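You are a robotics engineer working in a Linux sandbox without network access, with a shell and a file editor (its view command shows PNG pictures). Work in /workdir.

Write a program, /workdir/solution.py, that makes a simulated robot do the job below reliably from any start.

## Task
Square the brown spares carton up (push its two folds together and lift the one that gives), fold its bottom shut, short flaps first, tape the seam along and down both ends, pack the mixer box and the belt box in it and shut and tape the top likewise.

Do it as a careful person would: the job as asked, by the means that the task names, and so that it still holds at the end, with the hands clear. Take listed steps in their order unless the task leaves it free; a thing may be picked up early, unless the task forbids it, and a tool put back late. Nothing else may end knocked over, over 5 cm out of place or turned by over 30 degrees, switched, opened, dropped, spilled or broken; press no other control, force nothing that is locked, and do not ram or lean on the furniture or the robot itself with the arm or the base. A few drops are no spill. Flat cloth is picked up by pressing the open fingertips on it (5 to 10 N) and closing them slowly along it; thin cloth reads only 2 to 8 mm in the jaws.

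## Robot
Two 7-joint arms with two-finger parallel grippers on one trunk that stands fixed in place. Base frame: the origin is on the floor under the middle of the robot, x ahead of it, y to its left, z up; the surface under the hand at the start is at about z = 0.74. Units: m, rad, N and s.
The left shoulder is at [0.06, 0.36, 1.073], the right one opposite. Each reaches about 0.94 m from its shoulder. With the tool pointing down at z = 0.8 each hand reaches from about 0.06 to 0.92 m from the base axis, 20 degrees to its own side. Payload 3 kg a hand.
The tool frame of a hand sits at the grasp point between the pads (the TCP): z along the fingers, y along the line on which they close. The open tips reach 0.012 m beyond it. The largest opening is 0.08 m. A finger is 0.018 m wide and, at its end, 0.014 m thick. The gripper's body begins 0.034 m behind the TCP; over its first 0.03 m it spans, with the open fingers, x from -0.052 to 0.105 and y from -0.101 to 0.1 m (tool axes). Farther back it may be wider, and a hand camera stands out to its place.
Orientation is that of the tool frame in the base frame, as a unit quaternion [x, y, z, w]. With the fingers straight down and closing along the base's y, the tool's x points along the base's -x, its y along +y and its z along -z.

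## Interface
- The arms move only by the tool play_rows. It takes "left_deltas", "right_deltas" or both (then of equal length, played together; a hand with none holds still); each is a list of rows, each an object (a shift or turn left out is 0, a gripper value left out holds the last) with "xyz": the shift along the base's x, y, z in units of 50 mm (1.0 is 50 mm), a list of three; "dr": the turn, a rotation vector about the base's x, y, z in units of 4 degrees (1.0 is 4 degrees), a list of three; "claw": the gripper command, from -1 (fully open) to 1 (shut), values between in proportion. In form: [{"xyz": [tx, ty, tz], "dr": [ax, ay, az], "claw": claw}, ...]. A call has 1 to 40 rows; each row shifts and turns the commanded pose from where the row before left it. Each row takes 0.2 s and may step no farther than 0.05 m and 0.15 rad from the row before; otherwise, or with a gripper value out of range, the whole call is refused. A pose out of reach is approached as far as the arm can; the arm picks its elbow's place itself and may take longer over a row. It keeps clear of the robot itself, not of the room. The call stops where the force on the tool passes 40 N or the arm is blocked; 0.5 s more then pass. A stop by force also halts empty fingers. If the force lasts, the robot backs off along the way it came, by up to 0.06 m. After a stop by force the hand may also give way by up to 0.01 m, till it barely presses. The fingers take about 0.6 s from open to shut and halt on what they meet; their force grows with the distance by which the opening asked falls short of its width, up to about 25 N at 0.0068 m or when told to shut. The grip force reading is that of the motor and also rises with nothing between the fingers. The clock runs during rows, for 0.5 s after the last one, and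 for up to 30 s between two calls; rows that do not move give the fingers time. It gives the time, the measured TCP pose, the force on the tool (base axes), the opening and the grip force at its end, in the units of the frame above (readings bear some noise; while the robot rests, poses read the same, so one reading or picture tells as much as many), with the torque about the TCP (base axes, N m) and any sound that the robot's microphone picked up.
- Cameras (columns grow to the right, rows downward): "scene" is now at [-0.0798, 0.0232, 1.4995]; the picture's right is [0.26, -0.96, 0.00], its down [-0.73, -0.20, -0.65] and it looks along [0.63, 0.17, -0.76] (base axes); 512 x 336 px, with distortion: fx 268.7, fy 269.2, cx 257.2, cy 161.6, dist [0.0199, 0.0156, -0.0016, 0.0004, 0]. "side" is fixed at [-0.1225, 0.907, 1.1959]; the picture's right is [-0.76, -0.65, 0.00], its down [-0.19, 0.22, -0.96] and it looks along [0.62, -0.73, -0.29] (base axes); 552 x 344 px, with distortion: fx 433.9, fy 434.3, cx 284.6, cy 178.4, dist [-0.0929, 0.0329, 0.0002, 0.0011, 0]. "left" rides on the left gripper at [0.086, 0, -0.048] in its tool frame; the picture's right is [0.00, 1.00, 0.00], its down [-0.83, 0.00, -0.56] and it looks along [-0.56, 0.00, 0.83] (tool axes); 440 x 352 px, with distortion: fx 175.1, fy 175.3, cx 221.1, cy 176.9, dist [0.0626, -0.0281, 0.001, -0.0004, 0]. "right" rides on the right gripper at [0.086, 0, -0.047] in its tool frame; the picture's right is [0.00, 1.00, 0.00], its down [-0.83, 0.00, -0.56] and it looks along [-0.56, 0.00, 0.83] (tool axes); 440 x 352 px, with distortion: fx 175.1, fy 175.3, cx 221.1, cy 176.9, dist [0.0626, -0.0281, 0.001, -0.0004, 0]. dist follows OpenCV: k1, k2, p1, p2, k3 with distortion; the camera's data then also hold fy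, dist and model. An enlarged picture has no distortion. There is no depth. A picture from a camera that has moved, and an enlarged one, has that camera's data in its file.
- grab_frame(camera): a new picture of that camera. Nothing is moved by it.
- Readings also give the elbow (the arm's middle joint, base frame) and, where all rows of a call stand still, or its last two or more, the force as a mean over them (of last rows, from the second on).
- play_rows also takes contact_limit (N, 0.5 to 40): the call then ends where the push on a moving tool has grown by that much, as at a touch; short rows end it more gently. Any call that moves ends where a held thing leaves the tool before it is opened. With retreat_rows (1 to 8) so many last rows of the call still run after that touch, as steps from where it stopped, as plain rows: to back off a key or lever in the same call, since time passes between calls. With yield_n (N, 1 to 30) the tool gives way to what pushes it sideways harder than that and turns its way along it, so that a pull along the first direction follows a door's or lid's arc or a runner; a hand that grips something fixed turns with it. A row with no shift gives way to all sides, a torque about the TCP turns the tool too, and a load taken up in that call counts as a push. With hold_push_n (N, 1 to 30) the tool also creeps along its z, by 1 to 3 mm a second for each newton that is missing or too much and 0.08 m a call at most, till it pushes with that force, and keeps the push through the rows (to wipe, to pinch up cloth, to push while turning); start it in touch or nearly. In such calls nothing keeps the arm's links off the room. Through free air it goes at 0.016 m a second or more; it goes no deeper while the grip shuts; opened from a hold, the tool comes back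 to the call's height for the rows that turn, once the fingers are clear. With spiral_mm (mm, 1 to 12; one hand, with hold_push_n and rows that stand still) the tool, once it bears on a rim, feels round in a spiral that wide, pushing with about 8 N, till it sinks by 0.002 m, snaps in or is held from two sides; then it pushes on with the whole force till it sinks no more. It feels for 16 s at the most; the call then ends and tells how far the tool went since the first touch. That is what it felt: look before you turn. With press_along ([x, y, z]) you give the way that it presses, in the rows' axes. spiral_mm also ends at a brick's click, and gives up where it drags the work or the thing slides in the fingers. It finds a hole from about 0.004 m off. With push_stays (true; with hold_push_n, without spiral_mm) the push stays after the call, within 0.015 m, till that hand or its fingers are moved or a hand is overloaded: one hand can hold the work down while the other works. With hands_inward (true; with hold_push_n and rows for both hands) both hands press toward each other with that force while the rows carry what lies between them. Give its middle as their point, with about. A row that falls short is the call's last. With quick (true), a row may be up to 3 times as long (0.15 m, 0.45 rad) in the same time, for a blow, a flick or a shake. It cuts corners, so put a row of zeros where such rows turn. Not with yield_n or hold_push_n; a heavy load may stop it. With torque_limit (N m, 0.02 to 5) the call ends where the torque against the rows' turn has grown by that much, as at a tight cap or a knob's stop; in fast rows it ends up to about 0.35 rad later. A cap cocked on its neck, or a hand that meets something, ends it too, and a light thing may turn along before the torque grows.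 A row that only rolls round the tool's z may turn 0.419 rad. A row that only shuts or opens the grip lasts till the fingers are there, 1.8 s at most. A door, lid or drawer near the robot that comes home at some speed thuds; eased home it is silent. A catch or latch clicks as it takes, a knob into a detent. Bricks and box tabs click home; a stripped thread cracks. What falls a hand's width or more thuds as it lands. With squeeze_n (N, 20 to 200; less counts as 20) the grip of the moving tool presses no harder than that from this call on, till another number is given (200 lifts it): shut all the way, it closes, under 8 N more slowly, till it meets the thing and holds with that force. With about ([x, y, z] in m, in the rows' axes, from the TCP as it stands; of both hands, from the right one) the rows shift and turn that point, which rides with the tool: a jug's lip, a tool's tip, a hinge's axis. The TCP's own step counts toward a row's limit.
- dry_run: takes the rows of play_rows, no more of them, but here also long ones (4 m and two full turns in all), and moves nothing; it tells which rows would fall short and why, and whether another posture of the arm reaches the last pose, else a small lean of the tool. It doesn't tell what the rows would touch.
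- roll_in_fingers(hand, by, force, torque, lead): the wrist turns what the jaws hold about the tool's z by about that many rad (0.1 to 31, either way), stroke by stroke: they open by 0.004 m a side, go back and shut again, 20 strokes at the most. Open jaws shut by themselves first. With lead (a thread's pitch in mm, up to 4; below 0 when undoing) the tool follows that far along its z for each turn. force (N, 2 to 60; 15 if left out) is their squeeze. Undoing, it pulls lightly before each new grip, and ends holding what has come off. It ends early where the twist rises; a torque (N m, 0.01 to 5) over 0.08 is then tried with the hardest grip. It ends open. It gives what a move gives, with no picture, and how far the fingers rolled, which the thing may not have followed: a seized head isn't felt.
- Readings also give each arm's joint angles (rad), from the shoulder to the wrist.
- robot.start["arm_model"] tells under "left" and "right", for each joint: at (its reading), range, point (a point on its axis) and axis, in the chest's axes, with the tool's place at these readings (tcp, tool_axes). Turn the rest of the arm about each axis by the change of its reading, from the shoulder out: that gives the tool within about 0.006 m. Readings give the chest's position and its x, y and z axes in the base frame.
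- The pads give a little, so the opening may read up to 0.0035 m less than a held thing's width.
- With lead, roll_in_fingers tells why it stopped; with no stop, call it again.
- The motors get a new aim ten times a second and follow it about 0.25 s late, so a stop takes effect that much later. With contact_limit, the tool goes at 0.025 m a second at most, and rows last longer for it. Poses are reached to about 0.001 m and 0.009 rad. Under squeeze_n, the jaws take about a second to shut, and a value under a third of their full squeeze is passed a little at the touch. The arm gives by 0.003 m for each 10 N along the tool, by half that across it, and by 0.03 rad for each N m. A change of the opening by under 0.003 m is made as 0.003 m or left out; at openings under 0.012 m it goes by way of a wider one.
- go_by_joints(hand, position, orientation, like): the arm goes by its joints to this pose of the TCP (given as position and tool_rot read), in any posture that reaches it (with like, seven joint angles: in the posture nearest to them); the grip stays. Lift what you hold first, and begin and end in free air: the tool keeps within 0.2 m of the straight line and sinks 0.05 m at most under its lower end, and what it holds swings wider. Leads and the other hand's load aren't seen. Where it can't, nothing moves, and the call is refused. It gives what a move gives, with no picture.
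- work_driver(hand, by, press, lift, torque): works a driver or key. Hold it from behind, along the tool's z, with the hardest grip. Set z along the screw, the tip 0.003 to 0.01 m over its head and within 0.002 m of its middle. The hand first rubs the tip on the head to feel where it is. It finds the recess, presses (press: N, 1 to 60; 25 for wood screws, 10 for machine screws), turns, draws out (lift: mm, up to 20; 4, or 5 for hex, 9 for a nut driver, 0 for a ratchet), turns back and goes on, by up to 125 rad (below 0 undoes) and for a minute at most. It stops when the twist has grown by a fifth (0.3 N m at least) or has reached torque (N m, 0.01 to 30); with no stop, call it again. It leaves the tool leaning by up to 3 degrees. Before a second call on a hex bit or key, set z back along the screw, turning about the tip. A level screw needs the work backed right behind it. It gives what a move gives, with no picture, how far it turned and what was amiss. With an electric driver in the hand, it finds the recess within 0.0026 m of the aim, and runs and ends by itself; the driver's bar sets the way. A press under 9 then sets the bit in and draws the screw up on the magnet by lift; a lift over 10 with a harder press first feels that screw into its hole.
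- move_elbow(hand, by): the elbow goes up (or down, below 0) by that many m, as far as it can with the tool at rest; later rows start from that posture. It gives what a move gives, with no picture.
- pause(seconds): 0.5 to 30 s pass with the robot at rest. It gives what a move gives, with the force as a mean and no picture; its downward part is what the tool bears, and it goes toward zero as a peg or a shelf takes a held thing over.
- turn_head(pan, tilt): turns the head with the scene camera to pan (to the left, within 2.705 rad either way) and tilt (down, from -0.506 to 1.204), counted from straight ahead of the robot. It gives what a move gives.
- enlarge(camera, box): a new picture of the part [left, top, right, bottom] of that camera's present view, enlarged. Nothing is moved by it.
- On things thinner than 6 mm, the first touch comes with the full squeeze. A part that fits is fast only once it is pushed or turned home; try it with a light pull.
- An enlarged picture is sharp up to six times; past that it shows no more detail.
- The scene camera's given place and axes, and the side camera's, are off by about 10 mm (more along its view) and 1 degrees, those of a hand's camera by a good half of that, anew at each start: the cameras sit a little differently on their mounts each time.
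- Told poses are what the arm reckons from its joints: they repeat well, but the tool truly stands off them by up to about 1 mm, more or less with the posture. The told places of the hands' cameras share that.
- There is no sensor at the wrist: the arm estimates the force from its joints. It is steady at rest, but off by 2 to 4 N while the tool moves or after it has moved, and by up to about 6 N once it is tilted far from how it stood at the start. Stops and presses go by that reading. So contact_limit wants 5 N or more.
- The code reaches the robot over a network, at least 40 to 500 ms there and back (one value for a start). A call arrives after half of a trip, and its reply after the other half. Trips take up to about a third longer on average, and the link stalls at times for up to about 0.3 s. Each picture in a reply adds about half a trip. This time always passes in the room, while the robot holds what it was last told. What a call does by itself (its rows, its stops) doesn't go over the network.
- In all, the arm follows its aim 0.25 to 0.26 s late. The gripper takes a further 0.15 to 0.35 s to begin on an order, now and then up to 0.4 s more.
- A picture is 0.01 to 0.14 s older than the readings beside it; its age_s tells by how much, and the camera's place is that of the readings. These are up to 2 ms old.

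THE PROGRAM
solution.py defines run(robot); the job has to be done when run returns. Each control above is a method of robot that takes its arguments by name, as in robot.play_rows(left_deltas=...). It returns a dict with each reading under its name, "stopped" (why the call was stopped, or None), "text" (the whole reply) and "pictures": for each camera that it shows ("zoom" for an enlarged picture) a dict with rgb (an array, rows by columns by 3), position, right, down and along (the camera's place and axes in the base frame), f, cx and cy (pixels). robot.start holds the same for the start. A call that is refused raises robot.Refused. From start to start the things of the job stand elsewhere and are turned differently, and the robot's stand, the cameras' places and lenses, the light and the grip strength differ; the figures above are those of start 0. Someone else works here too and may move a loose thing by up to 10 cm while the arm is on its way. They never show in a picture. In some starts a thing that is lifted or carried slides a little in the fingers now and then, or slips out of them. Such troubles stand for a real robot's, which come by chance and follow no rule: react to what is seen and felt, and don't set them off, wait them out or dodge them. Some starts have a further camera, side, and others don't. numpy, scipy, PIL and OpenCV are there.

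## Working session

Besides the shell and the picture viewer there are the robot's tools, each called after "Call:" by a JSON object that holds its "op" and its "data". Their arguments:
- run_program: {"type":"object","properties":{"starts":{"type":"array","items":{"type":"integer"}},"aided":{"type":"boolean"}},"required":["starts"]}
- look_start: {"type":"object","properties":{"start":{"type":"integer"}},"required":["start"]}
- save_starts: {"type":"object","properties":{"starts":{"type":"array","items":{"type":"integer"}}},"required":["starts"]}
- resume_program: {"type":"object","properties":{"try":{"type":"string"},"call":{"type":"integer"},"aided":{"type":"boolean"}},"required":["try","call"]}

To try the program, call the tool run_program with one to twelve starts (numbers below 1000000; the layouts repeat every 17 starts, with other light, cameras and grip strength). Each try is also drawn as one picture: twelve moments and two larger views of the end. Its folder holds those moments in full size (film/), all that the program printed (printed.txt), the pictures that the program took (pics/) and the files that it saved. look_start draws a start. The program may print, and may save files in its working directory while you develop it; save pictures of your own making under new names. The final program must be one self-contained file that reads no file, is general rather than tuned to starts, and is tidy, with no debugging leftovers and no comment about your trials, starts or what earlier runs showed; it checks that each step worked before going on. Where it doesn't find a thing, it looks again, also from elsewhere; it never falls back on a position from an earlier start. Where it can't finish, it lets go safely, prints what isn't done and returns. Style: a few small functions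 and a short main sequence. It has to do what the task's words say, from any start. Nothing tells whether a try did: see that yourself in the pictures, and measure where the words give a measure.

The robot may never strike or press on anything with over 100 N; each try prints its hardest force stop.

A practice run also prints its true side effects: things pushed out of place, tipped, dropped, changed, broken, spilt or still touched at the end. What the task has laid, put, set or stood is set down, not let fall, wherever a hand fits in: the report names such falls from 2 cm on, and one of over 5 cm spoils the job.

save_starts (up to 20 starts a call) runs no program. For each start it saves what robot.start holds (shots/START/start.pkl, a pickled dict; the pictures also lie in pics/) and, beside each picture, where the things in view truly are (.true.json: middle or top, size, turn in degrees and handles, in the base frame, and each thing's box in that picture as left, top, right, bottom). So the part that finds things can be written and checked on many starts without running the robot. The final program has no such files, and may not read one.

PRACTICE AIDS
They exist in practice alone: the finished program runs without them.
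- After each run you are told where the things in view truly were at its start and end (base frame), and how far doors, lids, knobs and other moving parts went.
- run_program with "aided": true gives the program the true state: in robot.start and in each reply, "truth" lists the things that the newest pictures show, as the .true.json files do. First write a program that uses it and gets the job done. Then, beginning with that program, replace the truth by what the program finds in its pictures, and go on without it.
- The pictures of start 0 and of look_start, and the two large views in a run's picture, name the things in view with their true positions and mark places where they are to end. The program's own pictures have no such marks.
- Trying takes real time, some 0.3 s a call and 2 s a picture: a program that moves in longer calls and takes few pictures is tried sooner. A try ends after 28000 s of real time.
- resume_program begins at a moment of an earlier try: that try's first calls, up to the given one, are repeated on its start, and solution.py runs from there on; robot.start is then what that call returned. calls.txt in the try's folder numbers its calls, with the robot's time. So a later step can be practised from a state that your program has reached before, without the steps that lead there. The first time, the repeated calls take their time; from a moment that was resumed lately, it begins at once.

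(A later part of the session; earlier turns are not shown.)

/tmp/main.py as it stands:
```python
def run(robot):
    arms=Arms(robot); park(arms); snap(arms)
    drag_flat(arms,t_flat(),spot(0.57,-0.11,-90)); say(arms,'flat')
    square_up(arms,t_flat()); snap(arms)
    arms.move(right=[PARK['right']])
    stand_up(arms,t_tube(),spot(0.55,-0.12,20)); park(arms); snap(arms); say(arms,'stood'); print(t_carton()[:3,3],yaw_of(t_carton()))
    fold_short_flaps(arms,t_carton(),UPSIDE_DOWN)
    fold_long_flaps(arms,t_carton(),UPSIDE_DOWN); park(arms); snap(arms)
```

```bash
cd /workdir && cat eyes.py
```

```text
# Seeing: things are models of convex parts whose outline is fitted to the edges of their paint on the table.

PAINTS = {"table": (0, 0), "grey": (0.3, -0.3), "card": (0.54, -0.66), "tape": (0.74, -1.08), "red": (1.25, -0.38),
          "teal": (-0.7, -0.27), "purple": (0.42, 0.45), "green": (-0.25, -0.39), "yellow": (0.45, -1.15)}


def block(xs, ys, zs):
    return np.array([(x, y, z, 1) for x in xs for y in ys for z in zs])


def both_ways(half):
    return -half, half


def flat_shape():
    def layers(x, y):
        return np.vstack([block([-x], both_ways(y), [0, 0.0055]), block([0.035], both_ways(y), [0]),
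                          block([-0.035], both_ways(y), [0.013]), block([x], both_ways(y), [0.005, 0.013])])
    return [layers(0.1867, WALL / 2), layers(0.183, 0.1265)]


def tube_shape(skew):
    c, s = cs(skew)
    xs, ys = np.array(both_ways(LENGTH / 2 + CARD)), both_ways(WALL / 2 + FLAP)
    return [np.vstack([block(xs, ys, [0]), block(xs + WIDTH * s, ys, [WIDTH * c + 2 * CARD])])]


def carton_shape(rim, skew, *flaps):
    """The standing carton; the flaps' angles, inward from upright: far, near, left, right."""
    parts = [block(both_ways(LENGTH / 2 + CARD), both_ways(WIDTH / 2 + CARD), [0, rim])]
    for angle, side, (out, half) in zip(flaps, (0, 180, 90, 270), [(LENGTH, WIDTH)] * 2 + [(WIDTH, LENGTH)] * 2):
        crease = turn(Z, side) @ shift(out / 2, 0, rim - 0.004 * (out == LENGTH)) @ turn(Y, -angle)
        parts.append(block([0, CARD], both_ways(half / 2 - 0.002), [0, FLAP + 0.004 * (out == LENGTH)]) @ crease.T)
    return [part + np.outer(part[:, 1], [np.radians(skew), 0, 0, 0]) for part in parts]


def end_shape(skew):
    part = block(both_ways(WIDTH / 2 + CARD), both_ways((UPSIDE_DOWN + CARD) / 2), [0, LENGTH + 2 * CARD])
    return [part + np.outer(part[:, 2] - LENGTH / 2, [np.radians(skew), 0, 0, 0])]


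def reel(x, y, radius):
    return np.vstack([block([x + radius * c], [y + radius * s], [-0.024, 0.026]) for c, s in map(cs, range(0, 360, 15))])


class Thing:
    """What is looked for. Its shape may depend on angles, each given as (usual, tolerance)."""

    def __init__(self, name, paints, shape, angles=(), yaw=-90):
        self.name, self.paints, self.shape, self.yaw = name, paints, shape, yaw
        self.usual, self.tolerance = np.reshape(angles, (-1, 2)).T
        self.parts = shape(*self.usual)
        self.corners = np.vstack(self.parts)
        self.size = np.ptp(self.corners[:, :3], axis=0)


class Gun(Thing):
    """The tape gun in one of the ways it can lie: rolled about its handle (x), with its nose tilted up.
    It is held from above, `grip_at` along the handle."""
    PARTS = reel(0.129, 0.026, 0.054), block([-0.059, 0.07], both_ways(0.0115), both_ways(0.013))
    FEET = np.vstack([*PARTS, reel(0.235, -0.0345, 0.0105), block([0.235], [-0.0345], [-0.028])])

    def __init__(self, rolled, tilt, grip_at, width):
        self.rolled, self.tilt, self.grip_at, self.width = rolled, tilt, grip_at, width
        self.hold = self.held(-tilt)
        super().__init__("tape gun", ["red", "tape"], lambda: [part @ self.leaning(-tilt).T for part in self.PARTS])

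    def leaning(self, angle):
        """The gun's pose when it touches the table with its handle raised by this angle."""
        T = turn(Y, angle) @ turn(X, self.rolled)
        return shift(z=-(self.FEET @ T.T)[:, 2].min()) @ T

    def held(self, angle):
        return self.leaning(angle) @ turn(X, -self.rolled) @ tips(self.grip_at, 0, -0.013, 180)


def box(name, paints, length, width, height):
    return Thing(name, paints, lambda: [block(both_ways(length / 2), both_ways(width / 2), [0, height])])


def standing(rim, short, long, play=25):
    return Thing("carton", ["card", "tape"], partial(carton_shape, rim), [(0, 9)] + [(short, 25)] * 2 + [(long, play)] * 2, 0)


FLAT = Thing("flat carton", ["card"], flat_shape)
TUBE = Thing("squared carton", ["card"], tube_shape, [(0, 9)])
ON_END = Thing("carton", ["card", "tape"], end_shape, [(0, 9)])
GUN = Gun(0, 0, 0.055, 0.022)
GUNS = GUN, Gun(-180, 4, 0.025, 0.022), Gun(-90, 21, 0.025, 0.026), Gun(90, 6.5, 0.025, 0.026)
MIXER = box("mixer box", ["teal"], 0.13, 0.05, 0.038)
BELT = box("belt box", ["purple"], 0.1, 0.054, 0.034)
Seen = namedtuple("Seen", "thing pose angles views cover outline")


class View:
    """An enlarged picture, with each pixel's paint judged against the colour of the table."""

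    def __init__(self, camera, picture, fixes):
        self.camera, self.fixes, self.f, self.middle = camera, fixes, picture["f"], np.array([picture["cx"], picture["cy"]])
        self.told = np.vstack([np.column_stack([picture[k] for k in ("right", "down", "along", "position")]), [0, 0, 0, 1]])
        self.light = cv2.GaussianBlur(np.float32(picture["rgb"]), (0, 0), 0.8) + 4
        self.tint = np.log(self.light[..., ::2] / self.light[..., 1:2])
        red, blue = self.tint[..., 0], self.tint[..., 1]
        bluish = (blue - red > 0.2) & (np.abs(blue + red) < 0.3)
        self.tint -= np.median(self.tint[bluish], axis=0) if bluish.mean() > 0.02 else np.float32([-0.28, 0.29])
        self.paint = np.argmin([((self.tint - tint) ** 2).sum(-1) for tint in np.float32(list(PAINTS.values()))], axis=0)

    def frame(self):
        fix = self.fixes[self.camera]
        T = shift(*fix[:3])
        T[:3, :3] = cv2.Rodrigues(fix[3:])[0]
        return self.told @ T

    def pixels(self, points):
        x, y, z, _ = np.linalg.solve(self.frame(), np.transpose(points))
        return self.middle + self.f * np.stack([x, y], -1) / np.maximum(z, 0.02)[..., None]

    def ground(self, pixels, height=0.0):
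        T = self.frame()
        rays = (pixels - self.middle) / self.f @ T[:3, :2].T + T[:3, 2]
        return T[:2, 3] + rays[..., :2] * (TABLE + height - T[2, 3]) / np.minimum(rays[..., 2:], -0.01)

    def mask(self, *paints):
        return np.uint8(np.isin(self.paint, [list(PAINTS).index(paint) for paint in paints]))

    def hulls(self, parts, pose):
        return [p[cv2.convexHull(np.float32(p), returnPoints=False)[:, 0]] for p in (self.pixels(part @ pose.T) for part in parts)]

    def silhouette(self, parts, pose):
        mask = np.zeros(self.paint.shape, np.uint8)
        for hull in self.hulls(parts, pose):
            cv2.fillConvexPoly(mask, np.int32(np.round(hull)), 1)
        return mask

    def mean(self, image, parts, pose):
        return cv2.mean(image, self.silhouette(parts, pose))[0]

    def bare(self, parts, pose):
        """The share of the parts' silhouette that shows the table, thin lines and rims aside."""
        return self.mean(cv2.erode(self.mask("table"), np.ones((7, 7))), parts, pose)

    def edges(self, paints):
        """The points, finer than a pixel, where these paints end on the table, and the way inward at each."""
        def nearby(mask):
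            mask = np.float32(cv2.erode(mask, np.ones((3, 3))))
            weight = cv2.GaussianBlur(mask, (0, 0), 2.5)
            return cv2.GaussianBlur(self.tint * mask[..., None], (0, 0), 2.5) / (weight[..., None] + 1e-9), weight > 0.03

        (outer, by_table), (inner, by_thing) = nearby(self.mask("table")), nearby(self.mask(*paints))
        share = ((self.tint - outer) * (inner - outer)).sum(-1) / (((inner - outer) ** 2).sum(-1) + 1e-9) - 0.5
        slope = np.dstack(np.gradient(share)[::-1])
        steep = np.linalg.norm(slope, axis=-1)
        at = by_table & by_thing & (steep > 0.1) & (np.abs(share) < 0.5 * steep)
        inward = slope[at] / steep[at, None]
        return np.argwhere(at)[:, ::-1] - inward * (share[at] / steep[at])[:, None], inward

    def misses(self, points, parts, pose):
        """How far each point lies outside the outline of the parts, in metres."""
        def outside(hull):
            normals = (np.roll(hull, -1, 0) - hull) @ [[0, -1], [1, 0]]
            normals /= np.linalg.norm(normals, axis=1, keepdims=True) + 1e-9
            return (points @ normals.T - (hull * normals).sum(1)).max(1)

        return np.min([outside(hull) for hull in self.hulls(parts, pose)], axis=0) * self.scale(pose)

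    def scale(self, pose):
        return np.linalg.solve(self.told, pose[:, 3])[2] / self.f

    def along(self, edges, parts, pose, band):
        """Those edge points that lie near the outline and face the same way."""
        points, inward = edges
        off, inner = self.misses(points, parts, pose), self.misses(points + inward, parts, pose)
        return points[(np.abs(off) < band) & (off - inner > 0.6 * self.scale(pose))][::2]

    def guesses(self, thing):
        """Rough poses of the thing, at the largest patches of its paint."""
        x, y = self.ground(np.dstack(np.indices(self.paint.shape)[::-1]), thing.size[2] / 2).transpose(2, 0, 1)
        paint = np.float32(self.mask(*thing.paints) * ((x > 0.15) & (x < 1.0) & (np.abs(y) < 0.8)))
        for _ in range(3):
            if not paint.any():
                return
            seed = np.unravel_index(np.argmax(cv2.GaussianBlur(paint, (0, 0), 0.2 * self.f * thing.size[1])), paint.shape)
            tries = []
            for yaw in range(0, 360, 10):
                pose = spot(x[seed], y[seed], yaw) @ shift(*-thing.corners[:, :2].mean(0))
                shape = self.silhouette(thing.parts, pose)
                left, top, wide, high = cv2.boundingRect(shape)
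                match = cv2.filter2D(paint - 0.5 * self.mask("table"), -1, np.float32(shape[top:top + high, left:left + wide]),
                                     anchor=(0, 0), borderType=cv2.BORDER_CONSTANT)
                match[np.hypot(*(np.indices(paint.shape) - [[[top]], [[left]]])) > max(wide, high) / 2] = 0
                _, best, _, corner = cv2.minMaxLoc(match)
                moved = self.ground(np.add(seed[::-1], corner) - [left, top], thing.size[2] / 2) - [x[seed], y[seed]]
                tries.append((best, shift(*moved) @ pose))
            best, pose = max(tries, key=lambda pair: pair[0])
            if best > 15:
                yield pose
            paint[self.silhouette(thing.parts, pose) > 0] = 0


def fit(thing, views, guess, fixes=None):
    """The pose with which the thing's outline meets its edges, or None if it does not.
    Given the fixes, it also learns how the cameras sit on their mounts."""
    edges, count, cameras = [view.edges(thing.paints) for view in views], len(thing.usual), list(fixes or ())

    def unpack(p):
        for i, camera in enumerate(cameras):
            fixes[camera] = 0.01 * p[3 + count + 6 * i:][:6]
        parts = thing.shape(*thing.usual + thing.tolerance * p[3:3 + count] / 3)
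        return parts, guess @ shift(0.01 * p[0], 0.01 * p[1]) @ turn(Z, 3 * p[2])

    def misses(p, points):
        model = unpack(p)
        return np.concatenate([view.misses(some, *model) for view, some in zip(views, points)])

    def errors(p, points, soft):
        off = misses(p, points) / soft
        return np.concatenate([0.3 * np.sign(off) * np.sqrt(np.log1p(off ** 2)), 0.1 * p[:3], p[3:]])

    p = np.concatenate([np.zeros(3 + count)] + [100 * fixes[camera] for camera in cameras])
    for soft, band in ((0.015, 0.05), (0.004, 0.025), (0.001, 0.02)):
        points = [view.along(some, *unpack(p), band) for view, some in zip(views, edges)]
        p = least_squares(errors, p, args=(points, soft), max_nfev=40, ftol=1e-5).x
    close, (parts, pose) = np.abs(misses(p, points)) < 0.003, unpack(p)
    hollow = np.mean([view.bare(parts, pose) for view in views])
    cover = sum(((2.0 * view.mask(*thing.paints) - 1) * view.silhouette(parts, pose)).sum() for view in views)
    border = sum(cv2.morphologyEx(view.silhouette(parts, pose), cv2.MORPH_GRADIENT, np.ones((3, 3))).sum() for view in views)
    fit.note = (int(close.sum()), round(float(close.sum() / (len(close) + 1e-9)), 2), round(float(hollow), 3), int(cover), round(float(4 * close.sum() / (border + 1)), 2)); fit.last = pose, thing.usual + thing.tolerance * p[3:3 + count] / 3
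    if close.sum() > max(30, 0.6 * len(close)) and hollow < 0.06 and np.all(np.abs(p[3:3 + count]) < 3):
        return Seen(thing, pose, thing.usual + thing.tolerance * p[3:3 + count] / 3, views, cover, 4 * close.sum() / border)


def showing(seen, cameras, part, paint):
    """The share of this part of the carton that has this paint, judged against the card round it."""
    toward = {"tape": (12, -3.6), "teal": (-1.8, 0.6), "purple": (-0.25, 2.2)}[paint]

    def share(view):
        card = np.median(view.tint[view.silhouette(seen.thing.parts, seen.pose) > 0], axis=0)
        return view.mean(np.uint8((view.tint - card) @ toward > 1), [part], seen.pose)

    return max(share(view) for view in seen.views if view.camera in cameras)


class Worker(Arms):
    """The arms with their cameras."""
    BENCH = block([0.2, 1.0], [-0.75, 0.6], [TABLE])

    def __init__(self, robot):
        super().__init__(robot)
        self.fixes, self.whole, self.places = {camera: np.zeros(6) for camera in ("scene",) + HANDS}, None, {}

    def look(self, camera, points=BENCH):
        """A picture: with the head's camera, of these points."""
        high, wide = self.robot.start["pictures"][camera]["rgb"].shape[:2]
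        box = np.array([0, 0, wide, high])
        if camera == "scene":
            if self.whole is None:
                self.call("turn_head", pan=-0.1, tilt=0.85)
                self.whole = View(camera, self.call("grab_frame", camera=camera)["pictures"][camera], self.fixes)
            pixels = self.whole.pixels(points)
            box = np.clip([pixels.min(0) - 12, pixels.max(0) + 12], 0, [wide, high]).ravel()
        return View(camera, self.call("enlarge", camera=camera, box=[int(n) for n in box])["pictures"]["zoom"], self.fixes)

    def look_round(self, pose, viewpoints):
        """Pictures from both hands, at each pair of viewpoints over the pose, or as near as the arms fold."""
        views, middle = [], spot(max(0.47, pose[0, 3]), pose[1, 3], 0)
        for pair in viewpoints:
            self.move(settle=1, **{hand: [middle @ T] for hand, T in zip(HANDS, pair)})
            views += [self.look(hand) for hand in HANDS]
        return views

    def survey(self):
        """Pictures of the table from the head and the hands, and again with the hands out to the sides."""
        yield from ((camera, self.look(camera)) for camera in self.fixes)
        self.move(settle=1, left=[shift(0.03, 0.25) @ PARK["left"]], right=[shift(0.03, -0.25) @ PARK["right"]])
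        yield from ((camera, self.look(camera)) for camera in self.fixes)

    def sightings(self, thing):
        """Rough poses of the thing, each with a picture."""
        for camera, view in self.survey():
            for guess in view.guesses(thing):
                yield guess, self.look(camera, thing.corners @ guess.T) if camera == "scene" else view

    def find(self, thing):
        for guess, view in self.sightings(thing):
            seen = fit(thing, [view], guess)
            if seen and seen.outline > 0.25:
                return seen
        raise Trouble("the %s is not to be seen" % thing.name)

    def find_gun(self):
        """Finds the tape gun. It takes two cameras to tell which way up it lies."""
        for guess, view in self.sightings(GUN):
            views = [view, self.look("scene" if view.camera == "right" else "right")]
            found = [seen for seen in (fit(gun, views, guess) for gun in GUNS) if seen and seen.outline > 0.2]
            if found:
                return max(found, key=lambda seen: seen.outline)
        raise Trouble("the tape gun is not to be seen")

    def confirm(self, thing, pose, camera="scene"):
        """A last look before touching, as things may have been moved. The arms may hide much."""
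        view = self.look(camera, thing.corners @ pose.T)
        seen = fit(thing, [view], pose)
        if distance(seen.pose, pose) > 0.015 if seen else view.bare(thing.parts, pose) > 0.06:
            raise Trouble("the %s is not where it was" % thing.name)
        return seen.pose if seen else pose

    def find_flat(self):
        """Finds the flat carton, with its slots toward -x, and sets the cameras right on it."""
        slots = [block([-0.04, -0.03], [side * 0.06, side * 0.12], [0.01]) for side in (-1, 1)]
        for guess, view in self.sightings(FLAT):
            views = self.look_round(guess, [(tips(0, 0.13, 0.27, 90), tips(0, -0.13, 0.27, 270)),
                                            (tips(-0.07, 0.15, 0.22, 170), tips(-0.07, -0.15, 0.22, 190))])
            self.park()
            view, before = self.look("scene", FLAT.corners @ guess.T), dict(self.fixes)
            seen = fit(FLAT, views + [view], guess, self.fixes)
            if seen:
                pose = min(seen.pose, seen.pose @ turn(Z, 180), key=lambda T: view.mean(view.light, slots, T))
                seen = fit(FLAT, views + [view], pose, self.fixes)
            if seen and fit(FLAT, [view], seen.pose):
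                return seen
            self.fixes.update(before)
        raise Trouble("the flat carton is not to be seen")

    def find_carton(self, *things):
        """Measures the carton with all three cameras, and tells which of these it is; in doubt, the first."""
        for _, view in self.survey():
            guesses = {thing: facing(guess, thing.yaw) for thing in things for guess in islice(view.guesses(thing), 1)}
            if not guesses:
                continue
            views = [self.look("scene", np.vstack([thing.corners @ guess.T for thing, guess in guesses.items()]))]
            views += self.look_round([*guesses.values()][0], [(tips(0.08, 0.16, 0.35, 60, 12), tips(0, -0.17, 0.35, 270, 12))])
            self.park()
            found = [fit(thing, views, guess) for thing, guess in guesses.items()]
            found = [seen for seen in found if seen and seen.outline > 0.2 and seen.cover > 0]
            if found:
                return max(found, key=lambda seen: seen.cover * (1.02 if seen.thing is things[0] else 1))
        raise Trouble("the carton is not as it should be")
```

```bash
cd /workdir && sed -n 1,270p skills.py
```

```text
# Making room

def reach(hand, pose):
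    return np.hypot(pose[0, 3] - 0.06, pose[1, 3] - (0.36 if hand == "left" else -0.36))


def free_table(worker, *movable):
    """A test of whether a patch of the table is bare, but for these things."""
    view = worker.look("scene")
    free = view.mask("table")
    for seen in movable:
        free |= cv2.dilate(view.silhouette(seen.thing.parts, seen.pose), np.ones((7, 7)))
    return lambda pose, xs, ys: view.mean(free, [block(xs, ys, [0])], pose) > 0.995


def pick(worker, hand, thing, pose, hold, width):
    """Grips a loose thing, `hold` being the tool's pose in its frame. Returns where the thing was."""
    worker.move(gap=0.08, settle=1, **{hand: [raised(pose @ hold, 0.3), raised(pose @ hold, 0.1)]})
    pose = worker.confirm(thing, pose, hand)
    worker.move(touch=8, settle=1, **{hand: [raised(pose @ hold, 0.08), pose @ hold]})
    if distance(worker.pose(hand), pose @ hold) > 0.005:
        raise Trouble("the fingers met the " + thing.name)
    worker.grip(hand, width)
    return pose


def carry(worker, hand, thing, pose, goal, hold, width, lift=0.047):
    """Takes a thing to another place on the table."""
    pose = pick(worker, hand, thing, pose, hold, width)
    way = [shift(z=lift) @ T for T in [pose] + way_between(pose, goal)] + [shift(z=0.04) @ goal]
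    worker.move(step=0.02, **{hand: [T @ hold for T in way]})
    worker.set_down(hand, goal @ hold, 0.08)
    worker.park()


def set_aside(worker, thing, line):
    """Takes a box to the left of the line."""
    seen = worker.find(thing)
    if seen.pose[1, 3] > line:
        return
    pose, free = seen.pose, free_table(worker, seen)
    hand, bearing, yaw, lean = ("left", 110, 90, 0) if reach("left", pose) < 0.77 else ("right", 200, 270, 15)
    pose = facing(pose, bearing)
    if reach(hand, pose) < 0.4:
        lean = 15 * np.sign(reach(hand, pose @ shift(0.01)) - reach(hand, pose))
    goals = [spot(x, line + y, yaw) for x in np.arange(0.4, 0.75, 0.02) for y in (0.06, 0.04, 0.02, 0.1, 0.14)]
    goals = [goal for goal in goals if reach(hand, goal) < 0.75 and free(goal, both_ways(thing.size[0] / 2 + 0.01), both_ways(0.07))]
    if not goals:
        raise Trouble("there is no room for the " + thing.name)
    goal = min(goals, key=lambda T: abs(T[0, 3] - pose[0, 3]) + 2 * abs(T[1, 3] - line - 0.06))
    if hand == "right":
        worker.move(left=[shift(-0.05, 0.38) @ PARK["left"]])
    carry(worker, hand, thing, pose, goal, tips(0, 0, thing.size[2] - 0.02, 0, lean), thing.size[1])


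def drag_flat(worker, flat, goal):
    """Slides the flat carton toward the goal under the fingertips of both hands."""
    start = facing(flat, -60)
    change = np.clip(wrap(yaw_of(goal) - yaw_of(flat)), -135 - yaw_of(start), 15 - yaw_of(start))
    middle = shift(0, np.clip(0.45 - flat[0, 3], 0, 0.055)) @ turn(Y, -0.5)
    way = [T @ middle for T in way_between(start, spot(*goal[:2, 3], yaw_of(start) + change))]
    start, press = start @ middle, lambda z: tips(-0.12, 0, z, 180)
    worker.both(start, [press(0.12), press(0.06)], gap=0.06)
    worker.confirm(FLAT, flat)
    worker.both(start, [press(0.018)], step=0.02)
    worker.both(start, [press(0.0072)], step=0.004, settle=2)
    worker.both(way, [press(0.0072)], step=0.015, swing=0.06, settle=2)
    worker.both(way[-1], [press(0.1)])
    worker.park()


def make_room(worker):
    """Chooses where to work, clear of the gun and of what stands behind, and takes the flat carton there."""
    worker.park()
    flat = worker.find_flat()
    gun_side = (GUN.corners @ worker.find(GUN).pose.T)[:, 1].max()
    boxes = sorted(map(worker.find, (MIXER, BELT)), key=lambda seen: -seen.pose[1, 3])
    free, y = free_table(worker, flat, *boxes), max(-0.11, gun_side + 0.15)
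    x = next((x for x in np.arange(0.555, 0.46, -0.005) if free(spot(x, y, 0), (0, 0.245), both_ways(0.12))), 0.46)
    worker.places["carton"] = spot(x, y, -10)
    goal = spot(min(0.55, x + 0.065), max(-0.13, gun_side + 0.235), -90)
    for seen in boxes:
        persist(worker, set_aside, seen.thing, goal[1, 3] + 0.31)
    for _ in range(5):
        if distance(flat.pose, goal) < 0.02 and abs(wrap(yaw_of(flat.pose) + 90)) < 5:
            return flat
        drag_flat(worker, flat.pose, goal)
        flat = worker.find_flat()
    raise Trouble("the flat carton does not slide")


# Squaring up and turning the carton

def square_up(worker, flat):
    """Pushes the two folds together, lifts the one that gives, and bends the carton past square so that it rests square."""
    base = flat.pose @ shift(-(LENGTH + WIDTH) / 2)

    def stop(inward, z=0.0015):
        return base @ tips(inward - 0.009, 0, z, 180)

    def behind(angle):
        return stop(0.002 - max(0, 0.043 - 0.059 / np.tan(np.radians(angle))))

    def lifter(angle, inward=0.0, lean=0.0, press=0.0):
        c, s = cs(angle)
        fold = shift(LENGTH + (WIDTH - press) * c - inward, 0, CARD + (WIDTH - press) * s)
        return base @ fold @ tips(0, 0, 0, 0, -lean) @ shift(0.009 + 0.003 * min(1, angle / 60), 0, 0.007 if angle else 0.0015)

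    beside = lifter(0, -0.012)
    worker.move(left=[stop(-0.012, 0.12), stop(-0.012, 0.05)], right=[raised(beside, 0.13), raised(beside, 0.06)], gap=0.06)
    worker.confirm(FLAT, flat.pose)
    worker.move(left=[stop(-0.012, 0.018)], right=[shift(z=0.017) @ beside], step=0.02)
    worker.move(left=[stop(-0.012), stop(0.012)], right=[beside, lifter(0, 0.012)], step=0.004, settle=2)
    stages = [(7, 0.012, 0), (12, 0.008, 0), (20, 0.005, 0), (28, 0.003, 5), (36, 0.002, 10), (45, 0.002, 15)]
    worker.move(left=[stop(inward) for _, inward, _ in stages], right=[lifter(*stage) for stage in stages], step=0.005)
    stages = [(52, 20, 0), (60, 25, 0), (70, 32, 0), (80, 40, 0.001), (85, 45, 0.002), (90, 45, 0.004)]
    worker.move(left=[behind(angle) for angle, _, _ in stages],
                right=[lifter(angle, 0.002, lean, press) for angle, lean, press in stages], step=0.006, settle=2)
    worker.move(left=[stop(-0.05, 0.008), stop(-0.06, 0.05), stop(-0.19, 0.15)])
    worker.move(right=[lifter(angle, 0, 45, 0.005) for angle in (95, 102, 110, 118, 125, 130, 135)], step=0.008)
    worker.call("pause", seconds=15)
    back = [(130, 0.005), (125, 0.005), (118, 0.004), (110, 0.003), (102, 0.002), (95, 0), (90, -0.004), (88, -0.02), (88, -0.08)]
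    worker.move(right=[lifter(angle, min(0, press / 2), 45, press) for angle, press in back], step=0.01)


def swing_up(worker, carton, yaw, lean):
    """Stands the lying carton on its far end, at the work place, by its upper near flap."""
    lying, (_, long, high) = carton.pose, carton.thing.size
    hold = shift(0, 0.016 - long / 2, (high - CARD) / 2) @ turn(X, -90) @ turn(Z, 180) @ turn(Y, -lean)
    grasp = lying @ shift(z=high / 2) @ hold
    worker.move(left=[shift(z=0.08) @ grasp @ shift(z=-0.06), grasp @ shift(z=-0.045)], gap=0.05)
    worker.confirm(carton.thing, lying)
    worker.move(left=[grasp], step=0.02)
    worker.grip("left", CARD)
    across, way = step_between(lying, worker.places["carton"])[0], []
    for k in np.linspace(0, 1, 10):
        c, s = cs(90 * k)
        middle = shift(*(k * across)) @ lying @ shift(z=0.015 + (long * s + high * c) / 2)
        way.append(middle @ turn(Z, k * (yaw - yaw_of(lying))) @ turn(X, -90 * k) @ hold)
    worker.move(left=way, step=0.025, swing=0.1, settle=2)
    worker.set_down("left", shift(z=-0.015) @ way[-1], 0.05)
    worker.move(left=[shift(z=0.08) @ way[-1]])


def lay_on_end(worker, carton):
    """Gives the carton a quarter turn between the two hands, its taped bottom going to the far side."""
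    long, high = LENGTH + 2 * CARD, UPSIDE_DOWN + CARD

    def hand(side, angle, out, up=0.0):
        c, s = cs(angle)
        middle = carton.pose @ shift(z=up + (high * c + long * s) / 2) @ turn(Y, angle)
        return middle @ shift(-0.05, 0, 0.055) @ turn(Y, -40) @ tips(0, side * (WIDTH / 2 + CARD + out), 0, -side * 90, -87)

    def play(way, **options):
        worker.move(left=[hand(1, *q) for q in way], right=[hand(-1, *q) for q in way], **options)

    play([(0, 0.06, 0.12), (0, 0.04)], gap=0.04)
    worker.confirm(carton.thing, carton.pose)
    play([(0, 0.018)])
    play([(0, -0.003)], step=0.004, settle=2)
    play([(angle, -0.003, 0.01) for angle in range(0, 91, 10)], step=0.015, swing=0.08, settle=2)
    play([(90, -0.003)], step=0.004)
    play([(90, 0.02)], step=0.008)
    play([(90, 0.05, 0.03), (90, 0.06, 0.12)])


def shunt(worker, carton, rim, goal):
    """Slides the carton to the goal, the open fingers astride two opposite corners."""
    def corner(out, up=0.0):
        return shift(0.003 - END, WIDTH / 2 + CARD) @ turn(Z, 135) @ tips(out - 0.0315, 0, rim - 0.015 + up, 0, 20)

    way = way_between(carton.pose, goal)
    worker.both(carton.pose, [corner(0.03, 0.12)], gap=0.08)
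    worker.confirm(carton.thing, carton.pose)
    worker.both(carton.pose, [corner(0.03)])
    worker.both(carton.pose, [corner(0.002)], step=0.005, settle=2)
    worker.both(way, [corner(0.002)], step=0.01, swing=0.05, settle=2)
    worker.both(goal, [corner(0.025)], step=0.008)
    worker.both(goal, [corner(0.025, 0.1)])
    worker.park()


# Flaps

def on_flap(crease, angle, along, lean, pad, face=1):
    """Where the fingertips' middle is, (outward, up), when they touch a flap `along` from its crease."""
    c, s = cs(angle)
    off = face * (pad * abs(cs(angle + lean)[0]) + (CARD if face > 0 else 0))
    return crease[0] - along * s + off * c, crease[1] + along * c + off * s


def on_long_flap(rim, angle, lean, face, off=0.0, up=0.0):
    y, z = on_flap((WIDTH / 2, rim), angle, 0.053, lean, 0.009, face)
    return tips(0, y + off, z + up, 90, lean)


def fold_short_flaps(worker, carton, rim):
    """Bends both far into the carton, so that they spring back to level."""
    lean, frame = 12, carton.pose @ turn(Z, 180)

    def push(angle, out=0.0, up=0.0):
        x, z = on_flap((LENGTH / 2, rim - 0.004), angle, np.interp(angle, [10, 75], [0.064, 0.042]), lean, 0.007)
        return shift(x + out, 0, z + up) @ turn(Y, lean) @ shift(0.047) @ tips(0, 0, 0, 270)

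    worker.both(frame, [push(0, 0.015, 0.05)], gap=0.08)
    worker.confirm(carton.thing, carton.pose)
    worker.both(frame, [push(0, 0.015)] + [push(angle) for angle in range(0, 91, 10)], step=0.01)
    worker.both(frame, [push(angle) for angle in (105, 120, 135, 148, 158)], step=0.008)
    worker.call("pause", seconds=5)
    worker.both(frame, [push(angle) for angle in (135, 110, 90)] + [push(80, 0.005, 0.01), push(80, 0.02, 0.11)], step=0.015)


def fold_long_flaps(worker, carton, rim):
    def push(angle, off=0.0, up=0.0):
        return on_long_flap(rim, angle, np.interp(angle, [-50, 0], [50, 32]), 1, off, up)

    start = carton.thing.usual[-1]
    worker.both(carton.pose, [push(start, 0.04, 0.09)], gap=0.06)
    worker.confirm(carton.thing, carton.pose)
    worker.both(carton.pose, [push(start, 0.04)])
    worker.both(carton.pose, [push(angle) for angle in np.linspace(start, 78, 9)], step=0.01, swing=0.08)
    worker.both(carton.pose, [push(94)], step=0.002)
    worker.call("pause", seconds=20)
    worker.both(carton.pose, [push(angle) for angle in (75, 60, 45)] + [push(30, 0.01), push(30, 0.02, 0.1)], step=0.015)


def spread_long_flaps(worker, carton):
    def push(angle, off=0.0, up=0.0):
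        return on_long_flap(UPRIGHT, -angle, 22, -1, off, up)

    worker.both(carton.pose, [push(0, -0.018, 0.09)], gap=0.06)
    worker.confirm(carton.thing, carton.pose)
    worker.both(carton.pose, [push(0, -0.018)] + [push(angle) for angle in range(0, 106, 15)], step=0.01)
    worker.call("pause", seconds=3)
    worker.both(carton.pose, [push(angle) for angle in (80, 55, 35)] + [push(25, 0, 0.1)], step=0.015)


# Packing

def pack(worker, carton, thing, floor):
    """Sets a box across the middle of the carton, `floor` over the table."""
    hold = tips(0, 0, thing.size[2] - 0.014, 0, -12)
    pose = pick(worker, "left", thing, facing(worker.find(thing).pose, 110), hold, thing.size[1])
    goal = carton.pose @ shift(z=floor) @ turn(Z, 90) @ hold
    over = shift(z=0.205 - floor) @ goal
    worker.move(left=[shift(z=0.205) @ pose @ hold, over], settle=2)
    worker.confirm(carton.thing, carton.pose)
    worker.set_down("left", goal)
    worker.move(left=[over], step=0.02)


# Taping

TAIL = 0.046        # how far the tape runs down each end


def handle_line(worker):
    """How the gun's handle lies in the jaws, from its width under the right hand's camera: its angle and its depth."""
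    view, rows = worker.look("right"), np.arange(80, 225)
    middle = int(view.middle[0])
    patches = cv2.connectedComponents(np.uint8(view.tint[rows, :, 0] > 0.65), connectivity=4)[1]
    handle = cv2.dilate(np.uint8(patches == max(1, np.median(patches[:, middle]))), np.ones((1, 9)))
    rise = handle * cv2.GaussianBlur(np.gradient(view.light[rows, :, 0] - view.light[rows, :, 1], axis=1), (0, 0), 1)
    widths = np.polyval(siegelslopes(middle + rise[:, middle:].argmin(1) - rise[:, :middle].argmax(1), rows), rows)
    if widths.min() < 0.2 * view.f:
        raise Trouble("the gun is not in the hand")
    points = np.array([0 * rows, rows - view.middle[1], 0 * rows + view.f, widths / GUN.width]) * GUN.width / widths
    x, _, z, _ = np.linalg.solve(worker.pose("right"), view.frame() @ points)
```

```bash
cd /workdir && sed -n 270,510p skills.py; cat main.py aid.py
```

```text
    x, _, z, _ = np.linalg.solve(worker.pose("right"), view.frame() @ points)
    slope, depth = np.polyfit(x, z, 1)
    return np.array([-np.degrees(np.arctan(slope)), depth])


class Roller:
    """Moves the gun by the place of its roller, x along and z over the seam. The handle leans in the way of travel.
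    The arm and the grip give, so the roller presses by being sent deeper than the card."""
    RADIUS = 0.0105

    def __init__(self, worker, lid):
        self.worker, self.lid, self.gap = worker, lid, worker.now["right_finger_gap"]
        self.length, self.sag, self.slide, self.twist = 0.235 - GUN.grip_at, 0.0, 0.0, 0.0

    def in_tool(self):
        return shift(z=self.slide) @ turn(Y, self.sag) @ turn(Z, self.twist) @ shift(-self.length, -0.0345)

    def at(self, x, z, lean):
        roller = self.lid @ shift(x, 0, z) @ turn(Y, -lean) @ turn(X, -90) @ turn(Z, -90)
        return roller @ np.linalg.inv(self.in_tool())

    def place(self):
        """The roller's x and z, and the handle's lean."""
        T = np.linalg.solve(self.lid, self.worker.pose("right") @ self.in_tool())
        return T[0, 3], T[2, 3], np.degrees(np.arctan2(-T[0, 0], T[2, 0]))

    def go(self, *places, step=0.003, **options):
        self.worker.move(right=[self.at(*place) for place in places], step=step, **options)

    def far(self, z, depth):
        return END + self.RADIUS - depth, z, -3

    def top(self, x, lean=-5):
        return x, self.RADIUS - 0.005, lean

    def near(self, z, depth, lean=70):
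        return depth - END - self.RADIUS, z, lean

    def roll(self, wall, start, end, depth):
        """Rolls along a wall in one brisk stroke that goes ever deeper, as the gun gives way in the jaws.
        It starts anew and harder till the tape is heard to pay out."""
        for deepest in depth * np.array([1, 1.25, 1.5]):
            self.go(wall(start, -0.007), step=0.015)
            self.worker.sounds = ""
            self.go(wall(start, 0.3 * deepest), wall(end, deepest), wall(end, 0.55 * depth), step=0.018)
            if "rip" in self.worker.sounds:
                self.worker.sounds = ""
                return
            self.go(wall(end, -0.007), step=0.008)
        raise Trouble("the tape does not stick")

    def twisted(self):
        """The angle by which the gun has twisted in the jaws, told from how far it has forced them apart."""
        return (self.worker.now["right_finger_gap"] - self.gap) / 0.0003

    def check(self):
        if self.twisted() > 5.5:
            raise Trouble("the roller is snagged")
        if "snap" in self.worker.sounds:
            raise Trouble("the tape has parted")

    def feel_top(self, x):
        """Presses on the seam and learns the gun's length from it."""
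        for _ in range(4):
            self.check()
            self.go(self.top(x), settle=2)
            off = self.place()[1] - self.RADIUS + 0.0007 * self.twisted()
            self.length += off
            if abs(off) < 0.0013:
                return
            self.go((x, self.RADIUS + 0.002, -5), settle=1)
        raise Trouble("the roller does not meet the carton")

    def cut(self):
        """Tips the gun till its blade parts the tape."""
        self.twist = 0.8 * self.twisted()
        self.go(self.near(0.004 - TAIL, 0.008, 52), step=0.008)
        for lean in range(47, 30, -3):
            c, s = cs(90 - lean)
            self.go(self.near(0.004 - TAIL, 0.0085 - max(0, 0.0255 * s - 0.013 * c - 0.012), lean), swing=0.03, settle=1)
            if "snap" in self.worker.sounds:
                return
        raise Trouble("the blade does not cut")

    def leave(self):
        """Takes the gun off the wall and up, which also tears tape that is not cut."""
        x, z, lean = self.place()
        x = np.sign(x) * (END + 0.03) if z < 0 else x
        self.worker.attempt(self.go, (x, z, lean), step=0.005)
        self.worker.attempt(self.go, (x + 0.005, 0.07, lean), (np.clip(x, -0.05, 0.1), 0.11, 0), step=0.03)


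def run_tape(worker, roller):
    """The left hand holds the long flaps down while the gun runs up the far end, along the seam and down the near end."""
    clamp, steady = roller.lid @ tips(-0.06, 0, 0, 180, 12), roller.lid @ tips(0.02, 0.06, 0, 90, 35)
    roller.go((END + 0.027, 0.1, 0), (END + 0.027, 0.02, 0), step=0.04)
    worker.move(left=[shift(z=0.06) @ PARK["left"], shift(z=0.122) @ clamp, shift(z=0.057) @ clamp], gap=0.065)
    worker.move(left=[shift(z=-0.005) @ clamp], step=0.008, settle=2)
    roller.roll(roller.far, -TAIL, 0.002, 0.028)
    roller.go((END - 0.003, 0.009, -4), (END - 0.001, 0.019, -5), (END - 0.009, 0.019, -5), (END - 0.014, 0.013, -5))
    roller.feel_top(END - 0.017)
    roller.go(roller.top(0.07), step=0.005)
    roller.check()
    worker.move(left=[shift(z=0.062) @ clamp, shift(z=0.065) @ steady, shift(z=0.015) @ steady], step=0.03)
    worker.move(left=[shift(z=-0.002) @ steady], step=0.004, settle=2)
    roller.go(roller.top(0.003 - END, 0), step=0.006)
    roller.check()
    roller.go((-END - 0.008, 0.0055, 0), (-END - 0.017, 0.002, 10), (-END - 0.017, -0.005, 40), step=0.006)
    roller.roll(roller.near, -0.01, 0.004 - TAIL, 0.011)
    roller.cut()


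def hoist(worker, gun, pose):
    """The tool's way from the gun's place to beside the carton. The gun is too nose-heavy to be held level,
    so its nose stays on the table while its handle rises."""
    way = [pose] + way_between(pose, spot(0.52, worker.places["carton"][1, 3] - 0.235, -60))
    return [T @ gun.held(angle) for T, angle in zip(way, np.linspace(-gun.tilt, 50, len(way)))]


def turn_gun_over(worker, gun, pose, home):
    """The right hand hoists the gun, the left one twirls it by the handle's end, and the right one grips it anew."""
    way = hoist(worker, gun, pick(worker, "right", gun, pose, gun.hold, gun.width))
    right = spot(0.53, worker.places["carton"][1, 3] - 0.25, -60) @ tips(0, 0, 0.236, 180, -70)
    left = right @ shift(0.072) @ turn(Y, -90)
    worker.move(right=way + [right], step=0.02, swing=0.08)
    worker.move(left=[left @ shift(z=-0.07), left], gap=0.08, step=0.025, settle=2)
    worker.grip("left", gun.width)
    worker.release("right")
    worker.move(right=[right @ shift(z=-0.09)])
    worker.move(left=[left @ turn(Z, -gun.rolled * k) for k in (0.5, 1)], swing=0.1)
    worker.move(right=[right @ shift(gun.grip_at - GUN.grip_at, 0, z) for z in (-0.07, 0)], step=0.02, settle=2)
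    worker.grip("right", GUN.width)
    worker.way_back["right"] = hoist(worker, GUN, home)[::-1]
    worker.release("left", 0.05)
    worker.move(left=[shift(0, y) @ left @ shift(z=-0.07) @ turn(Z, -gun.rolled * k) for y, k in ((0, 1), (0.15, 0.5))] + [PARK["left"]])
    worker.let_go()


def settle_gun(worker):
    """Sees to it that the gun lies as it lay when it was taken. Returns its pose."""
    for _ in range(4):
        seen = worker.find_gun()
        home = worker.places.get("gun", seen.pose)
        moved, turned = distance(seen.pose @ GUN.hold, home @ GUN.hold), abs(wrap(yaw_of(seen.pose) - yaw_of(home)))
        if seen.thing is not GUN:
            turn_gun_over(worker, seen.thing, seen.pose, home)
        elif moved > 0.025 or turned > 12:
            carry(worker, "right", GUN, seen.pose, home, GUN.hold, GUN.width, lift=0.047 if moved < 0.1 and turned < 30 else 0.235)
        else:
            return seen.pose
    raise Trouble("the gun does not stay in its place")


def tape_seam(worker, carton, rim):
    """Sets the carton where the right arm can follow its seam, and tapes it."""
    x, y = worker.places["carton"][:2, 3]
    goal = spot(min(0.555, x + 0.05), y, np.interp(x, [0.46, 0.505], [26, 22]))
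    if distance(carton.pose, goal) > 0.015 or abs(yaw_of(carton.pose) - yaw_of(goal)) > 4:
        shunt(worker, carton, rim, goal)
        carton = worker.find_carton(standing(rim, 88, 65, play=35))
    pose = pick(worker, "right", GUN, settle_gun(worker), GUN.hold, GUN.width)
    worker.way_back["right"] = hoist(worker, GUN, worker.places.setdefault("gun", pose))[::-1]
    roller, line, way = Roller(worker, carton.pose @ shift(z=rim + CARD)), handle_line(worker), hoist(worker, GUN, pose)
    worker.move(right=way + [shift(z=rim + 0.08) @ way[-1]], step=0.02, swing=0.08)
    roller.go((0.05, 0.1, 0), step=0.02, swing=0.08, settle=2)
    roller.sag, roller.slide = handle_line(worker) - line
    if abs(roller.sag) > 8 or abs(roller.slide) > 0.008:
        raise Trouble("the gun has slid in the fingers")
    worker.confirm(carton.thing, carton.pose)
    try:
        run_tape(worker, roller)
    finally:
        roller.leave()
    worker.let_go()



# The job

# A mark is (cameras, part of the carton, paint, least share). A step in one go is done anew after any trouble.
Step = namedtuple("Step", "name action result marks in_one_go", defaults=[(), False])


def persist(worker, action, *arguments):
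    """Gives an action three tries."""
    for tries_left in (2, 1, 0):
        try:
            return action(worker, *arguments)
        except Trouble as trouble:
            print("Trouble:", trouble)
            worker.let_go()
            if not tries_left:
                raise


def achieve(worker, carton, step):
    """Does the step till the carton is seen to be as it should."""
    for _ in range(10):
        either, counts = (step.result, carton.thing), True
        try:
            step.action(worker, carton)
            worker.park()
        except Trouble as trouble:
            print("Trouble:", trouble)
            worker.let_go()
            either, counts = either if step.marks else either[::-1], not step.in_one_go
        carton = persist(worker, Worker.find_carton, *either)
        if counts and carton.thing is step.result and all(showing(carton, *mark) > share for *mark, share in step.marks):
            return carton
    raise Trouble("it keeps failing")


def shutting(end, rim, long):
    """The steps that shut one end, its long flaps standing at the angle `long`."""
    strip, top = both_ways(0.01), rim + CARD
    tape = [(["scene", *HANDS], block(both_ways(END - 0.01), strip, [top]), "tape", 0.8),
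            (["scene"], block([-END], strip, [top - 0.03, top - 0.01]), "tape", 0.6),
            (["left"], block([END], strip, [top - 0.03, top - 0.01]), "tape", 0.4)]
    return [Step("fold the %s's short flaps" % end, partial(fold_short_flaps, rim=rim), standing(rim, 88, long)),
            Step("fold the %s's long flaps" % end, partial(fold_long_flaps, rim=rim), standing(rim, 88, 50)),
            Step("tape the " + end, partial(tape_seam, rim=rim), standing(rim, 90, 90), tape, in_one_go=True)]


def packing(thing, floor):
    mark = HANDS, thing.corners @ (shift(z=floor) @ turn(Z, 90)).T, thing.paints[0], 0.05
    return Step("pack the " + thing.name, partial(pack, thing=thing, floor=floor), standing(UPRIGHT, 0, -58), [mark])


def steps():
    return [Step("square the carton up", square_up, TUBE),
            Step("stand it bottom up", partial(swing_up, yaw=-10, lean=0), standing(UPSIDE_DOWN, 0, 0)),
            *shutting("bottom", UPSIDE_DOWN, 0),
            Step("lay it on its end", lay_on_end, ON_END),
            Step("stand it upright", partial(swing_up, yaw=-100, lean=20), standing(UPRIGHT, 0, 0)),
            Step("spread the long flaps", spread_long_flaps, standing(UPRIGHT, 0, -58)),
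            packing(MIXER, 2 * CARD),
            packing(BELT, 2 * CARD + MIXER.size[2]),
            *shutting("top", UPRIGHT, -58)]


def run(robot):
    worker, left = Worker(robot), steps()
    try:
        carton = persist(worker, make_room)
        while left:
            carton = achieve(worker, carton, left[0])
            if "gun" in worker.places:
                persist(worker, settle_gun)
                del worker.places["gun"]
            left.pop(0)
        print("The carton is packed, shut and taped.")
    except Trouble as trouble:
        worker.let_go()
        print("Not done (%s): %s." % (trouble, "; ".join(step.name for step in left)))


# ---- development logging ----
import sys, time
np.set_printoptions(precision=3, suppress=True, linewidth=200)
TRUTH, LOG, COUNT = {}, open('log.txt', 'w', buffering=1), {'calls': 0, 'pic': 0}
def log(*a): print(*a, file=LOG)
_print = print
def print(*a, **k):
    _print(*a, **k)
    if not k: _print('#', COUNT['calls'], *a, file=LOG)
short_name = lambda t: t['name'].replace('brown spares carton', '').strip() or 'carton'
def state(now):
    T = {short_name(t): t for t in now.get('truth') or []}
    ab = lambda n: ''.join(w[0] for w in n.split()).replace('bbf', 'Bb').replace('btf', 'Bt')
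    a = ' '.join('%s=%d' % (ab(n), t['now']) for n, t in sorted(T.items()) if 'now' in t and abs(t['now']) >= 1.5 and n not in ('back wall', 'right wall'))
    c = T.get('carton'); return a + ('' if c is None else ' %s y%d t%d' % (c['centre'], c['yaw'], c['tilt']))
def in_hand(w):
    g = [t for t in w.now.get('truth') or [] if t['name'] == 'red tape gun']
    if not g or not 0.019 < w.now['right_finger_gap'] < 0.03: return ''
    c, h = (np.linalg.solve(w.pose('right'), [*p, 1])[:3] * 1e3 for p in (g[0]['centre'], g[0]['handles'][0]))
    d = c - h
    return 'GUN h%s sag%.1f tw%.1f' % (h.round().astype(int), np.degrees(np.arctan2(d[2], -d[0])), np.degrees(np.arctan2(d[1], -d[0])) - 10.6)
_call = Arms.call
def _call2(self, control, **k):
    COUNT['calls'] += 1
    reply = _call(self, control, **k)
    for t in reply.get('truth') or []: TRUTH[short_name(t)] = t
    if control in ('enlarge', 'grab_frame'): log(COUNT['calls'], '   pic', k.get('camera')); return reply
    f = sys._getframe(1)
    while f.f_code.co_name in ('move', 'both', 'go', 'play', 'press', 'jaws', 'attempt') and f.f_back: f = f.f_back
    n = self.now
    log(COUNT['calls'], '%s:%d' % (f.f_code.co_name, f.f_lineno), control if control != 'play_rows' else '', 't%.0f' % n['time_s'],
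        *['%s%s F%s g%.1f' % (h[0].upper(), np.array(n[h + '_position']), np.array(n[h + '_force']).round().astype(int), n[h + '_finger_gap'] * 1e3) for h in HANDS if h + '_deltas' in k],
        *['e%s%.2f' % (h[0], np.hypot(n[h + '_elbow'][0] + 0.08, n[h + '_elbow'][1])) for h in HANDS if np.hypot(n[h + '_elbow'][0] + 0.08, n[h + '_elbow'][1]) < 0.25],
        *([np.array(n[k['hand'] + '_joint angles']).round(2)] if 'hand' in k else []),
        reply.get('heard') or '', '|', in_hand(self), state(n), ('STOP ' + reply['stopped'][8:100]) if reply.get('stopped') else '', ' '.join(l for l in reply['text'].split('\n') if 'short' in l)[-260:])
    return reply
Arms.call = _call2
def true_pose(thing):
    if thing in GUNS: g = TRUTH['red tape gun']; return spot(*g['handles'][0][:2], g['yaw'])
    if thing in (MIXER, BELT): g = TRUTH[thing.name]; return spot(*g['centre'][:2], g['yaw'])
    c = TRUTH['carton']
    if thing is FLAT: return spot(*c['centre'][:2], c['yaw']) @ shift(0.075)
    if thing is TUBE: return spot(*c['centre'][:2], c['yaw'])
    if thing is ON_END: raise KeyError
    return spot(*(np.array(c['centre'][:2]) + TRUTH['back wall']['centre'][:2]) / 2, wrap(c['yaw'], 180))
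_fit = fit
def fit(thing, views, guess, fixes=None):
    seen = _fit(thing, views, guess, fixes); s = Seen(thing, fit.last[0], 0, 0, 0, 0)
    try: D = np.linalg.inv(true_pose(thing)) @ s.pose; e = 'err(%.1f %.1f %.1f)' % (D[0, 3] * 1e3, D[1, 3] * 1e3, wrap(yaw_of(D), 180))
    except KeyError: e = ''
    log('      fit', thing.name + str(getattr(thing, 'rolled', '')), ''.join(v.camera[0] for v in views), 'OK' if seen else 'NO', s.pose[:2, 3], '%.1f' % yaw_of(s.pose), fit.last[1].round().astype(int), fit.note, e)
    if fixes: log('      FIXES', {c: [round(float(x), 5) for x in v] for c, v in fixes.items()})
    return seen
_achieve = achieve
_showing, _handle = showing, handle_line
def showing(*a):
    r = _showing(*a); log('      mark', a[1], a[3], round(r, 2)); return r
def handle_line(w):
    H = _handle(w); log('      handle slope %.1f depth %.1f grip %.0f' % (H[0], H[1] * 1e3, w.now['right_finger_force'])); return H
def achieve(worker, carton, step):
    log('=====', step.name, 'after call', COUNT['calls'], 'PLACES', {k: [round(float(x), 4) for x in (*T[:2, 3], yaw_of(T))] for k, T in worker.places.items()})
    return _achieve(worker, carton, step)
def sizes(robot):
    robot.start['pictures'] = {c: {'rgb': np.zeros(s)} for c, s in dict(scene=(336, 512), left=(352, 440), right=(352, 440)).items()}
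def resume(robot, fixes, places, first, last=99):
    sizes(robot); worker, left = Worker(robot), steps()
    worker.fixes.update({c: np.array(v) for c, v in fixes.items()}); worker.places.update({k: spot(*v) for k, v in places.items()})
    worker.park()
    carton = worker.find_carton(left[first - 1].result if first else FLAT)
    for step in left[first:last + 1]:
        carton = achieve(worker, carton, step)
    return worker, carton
```

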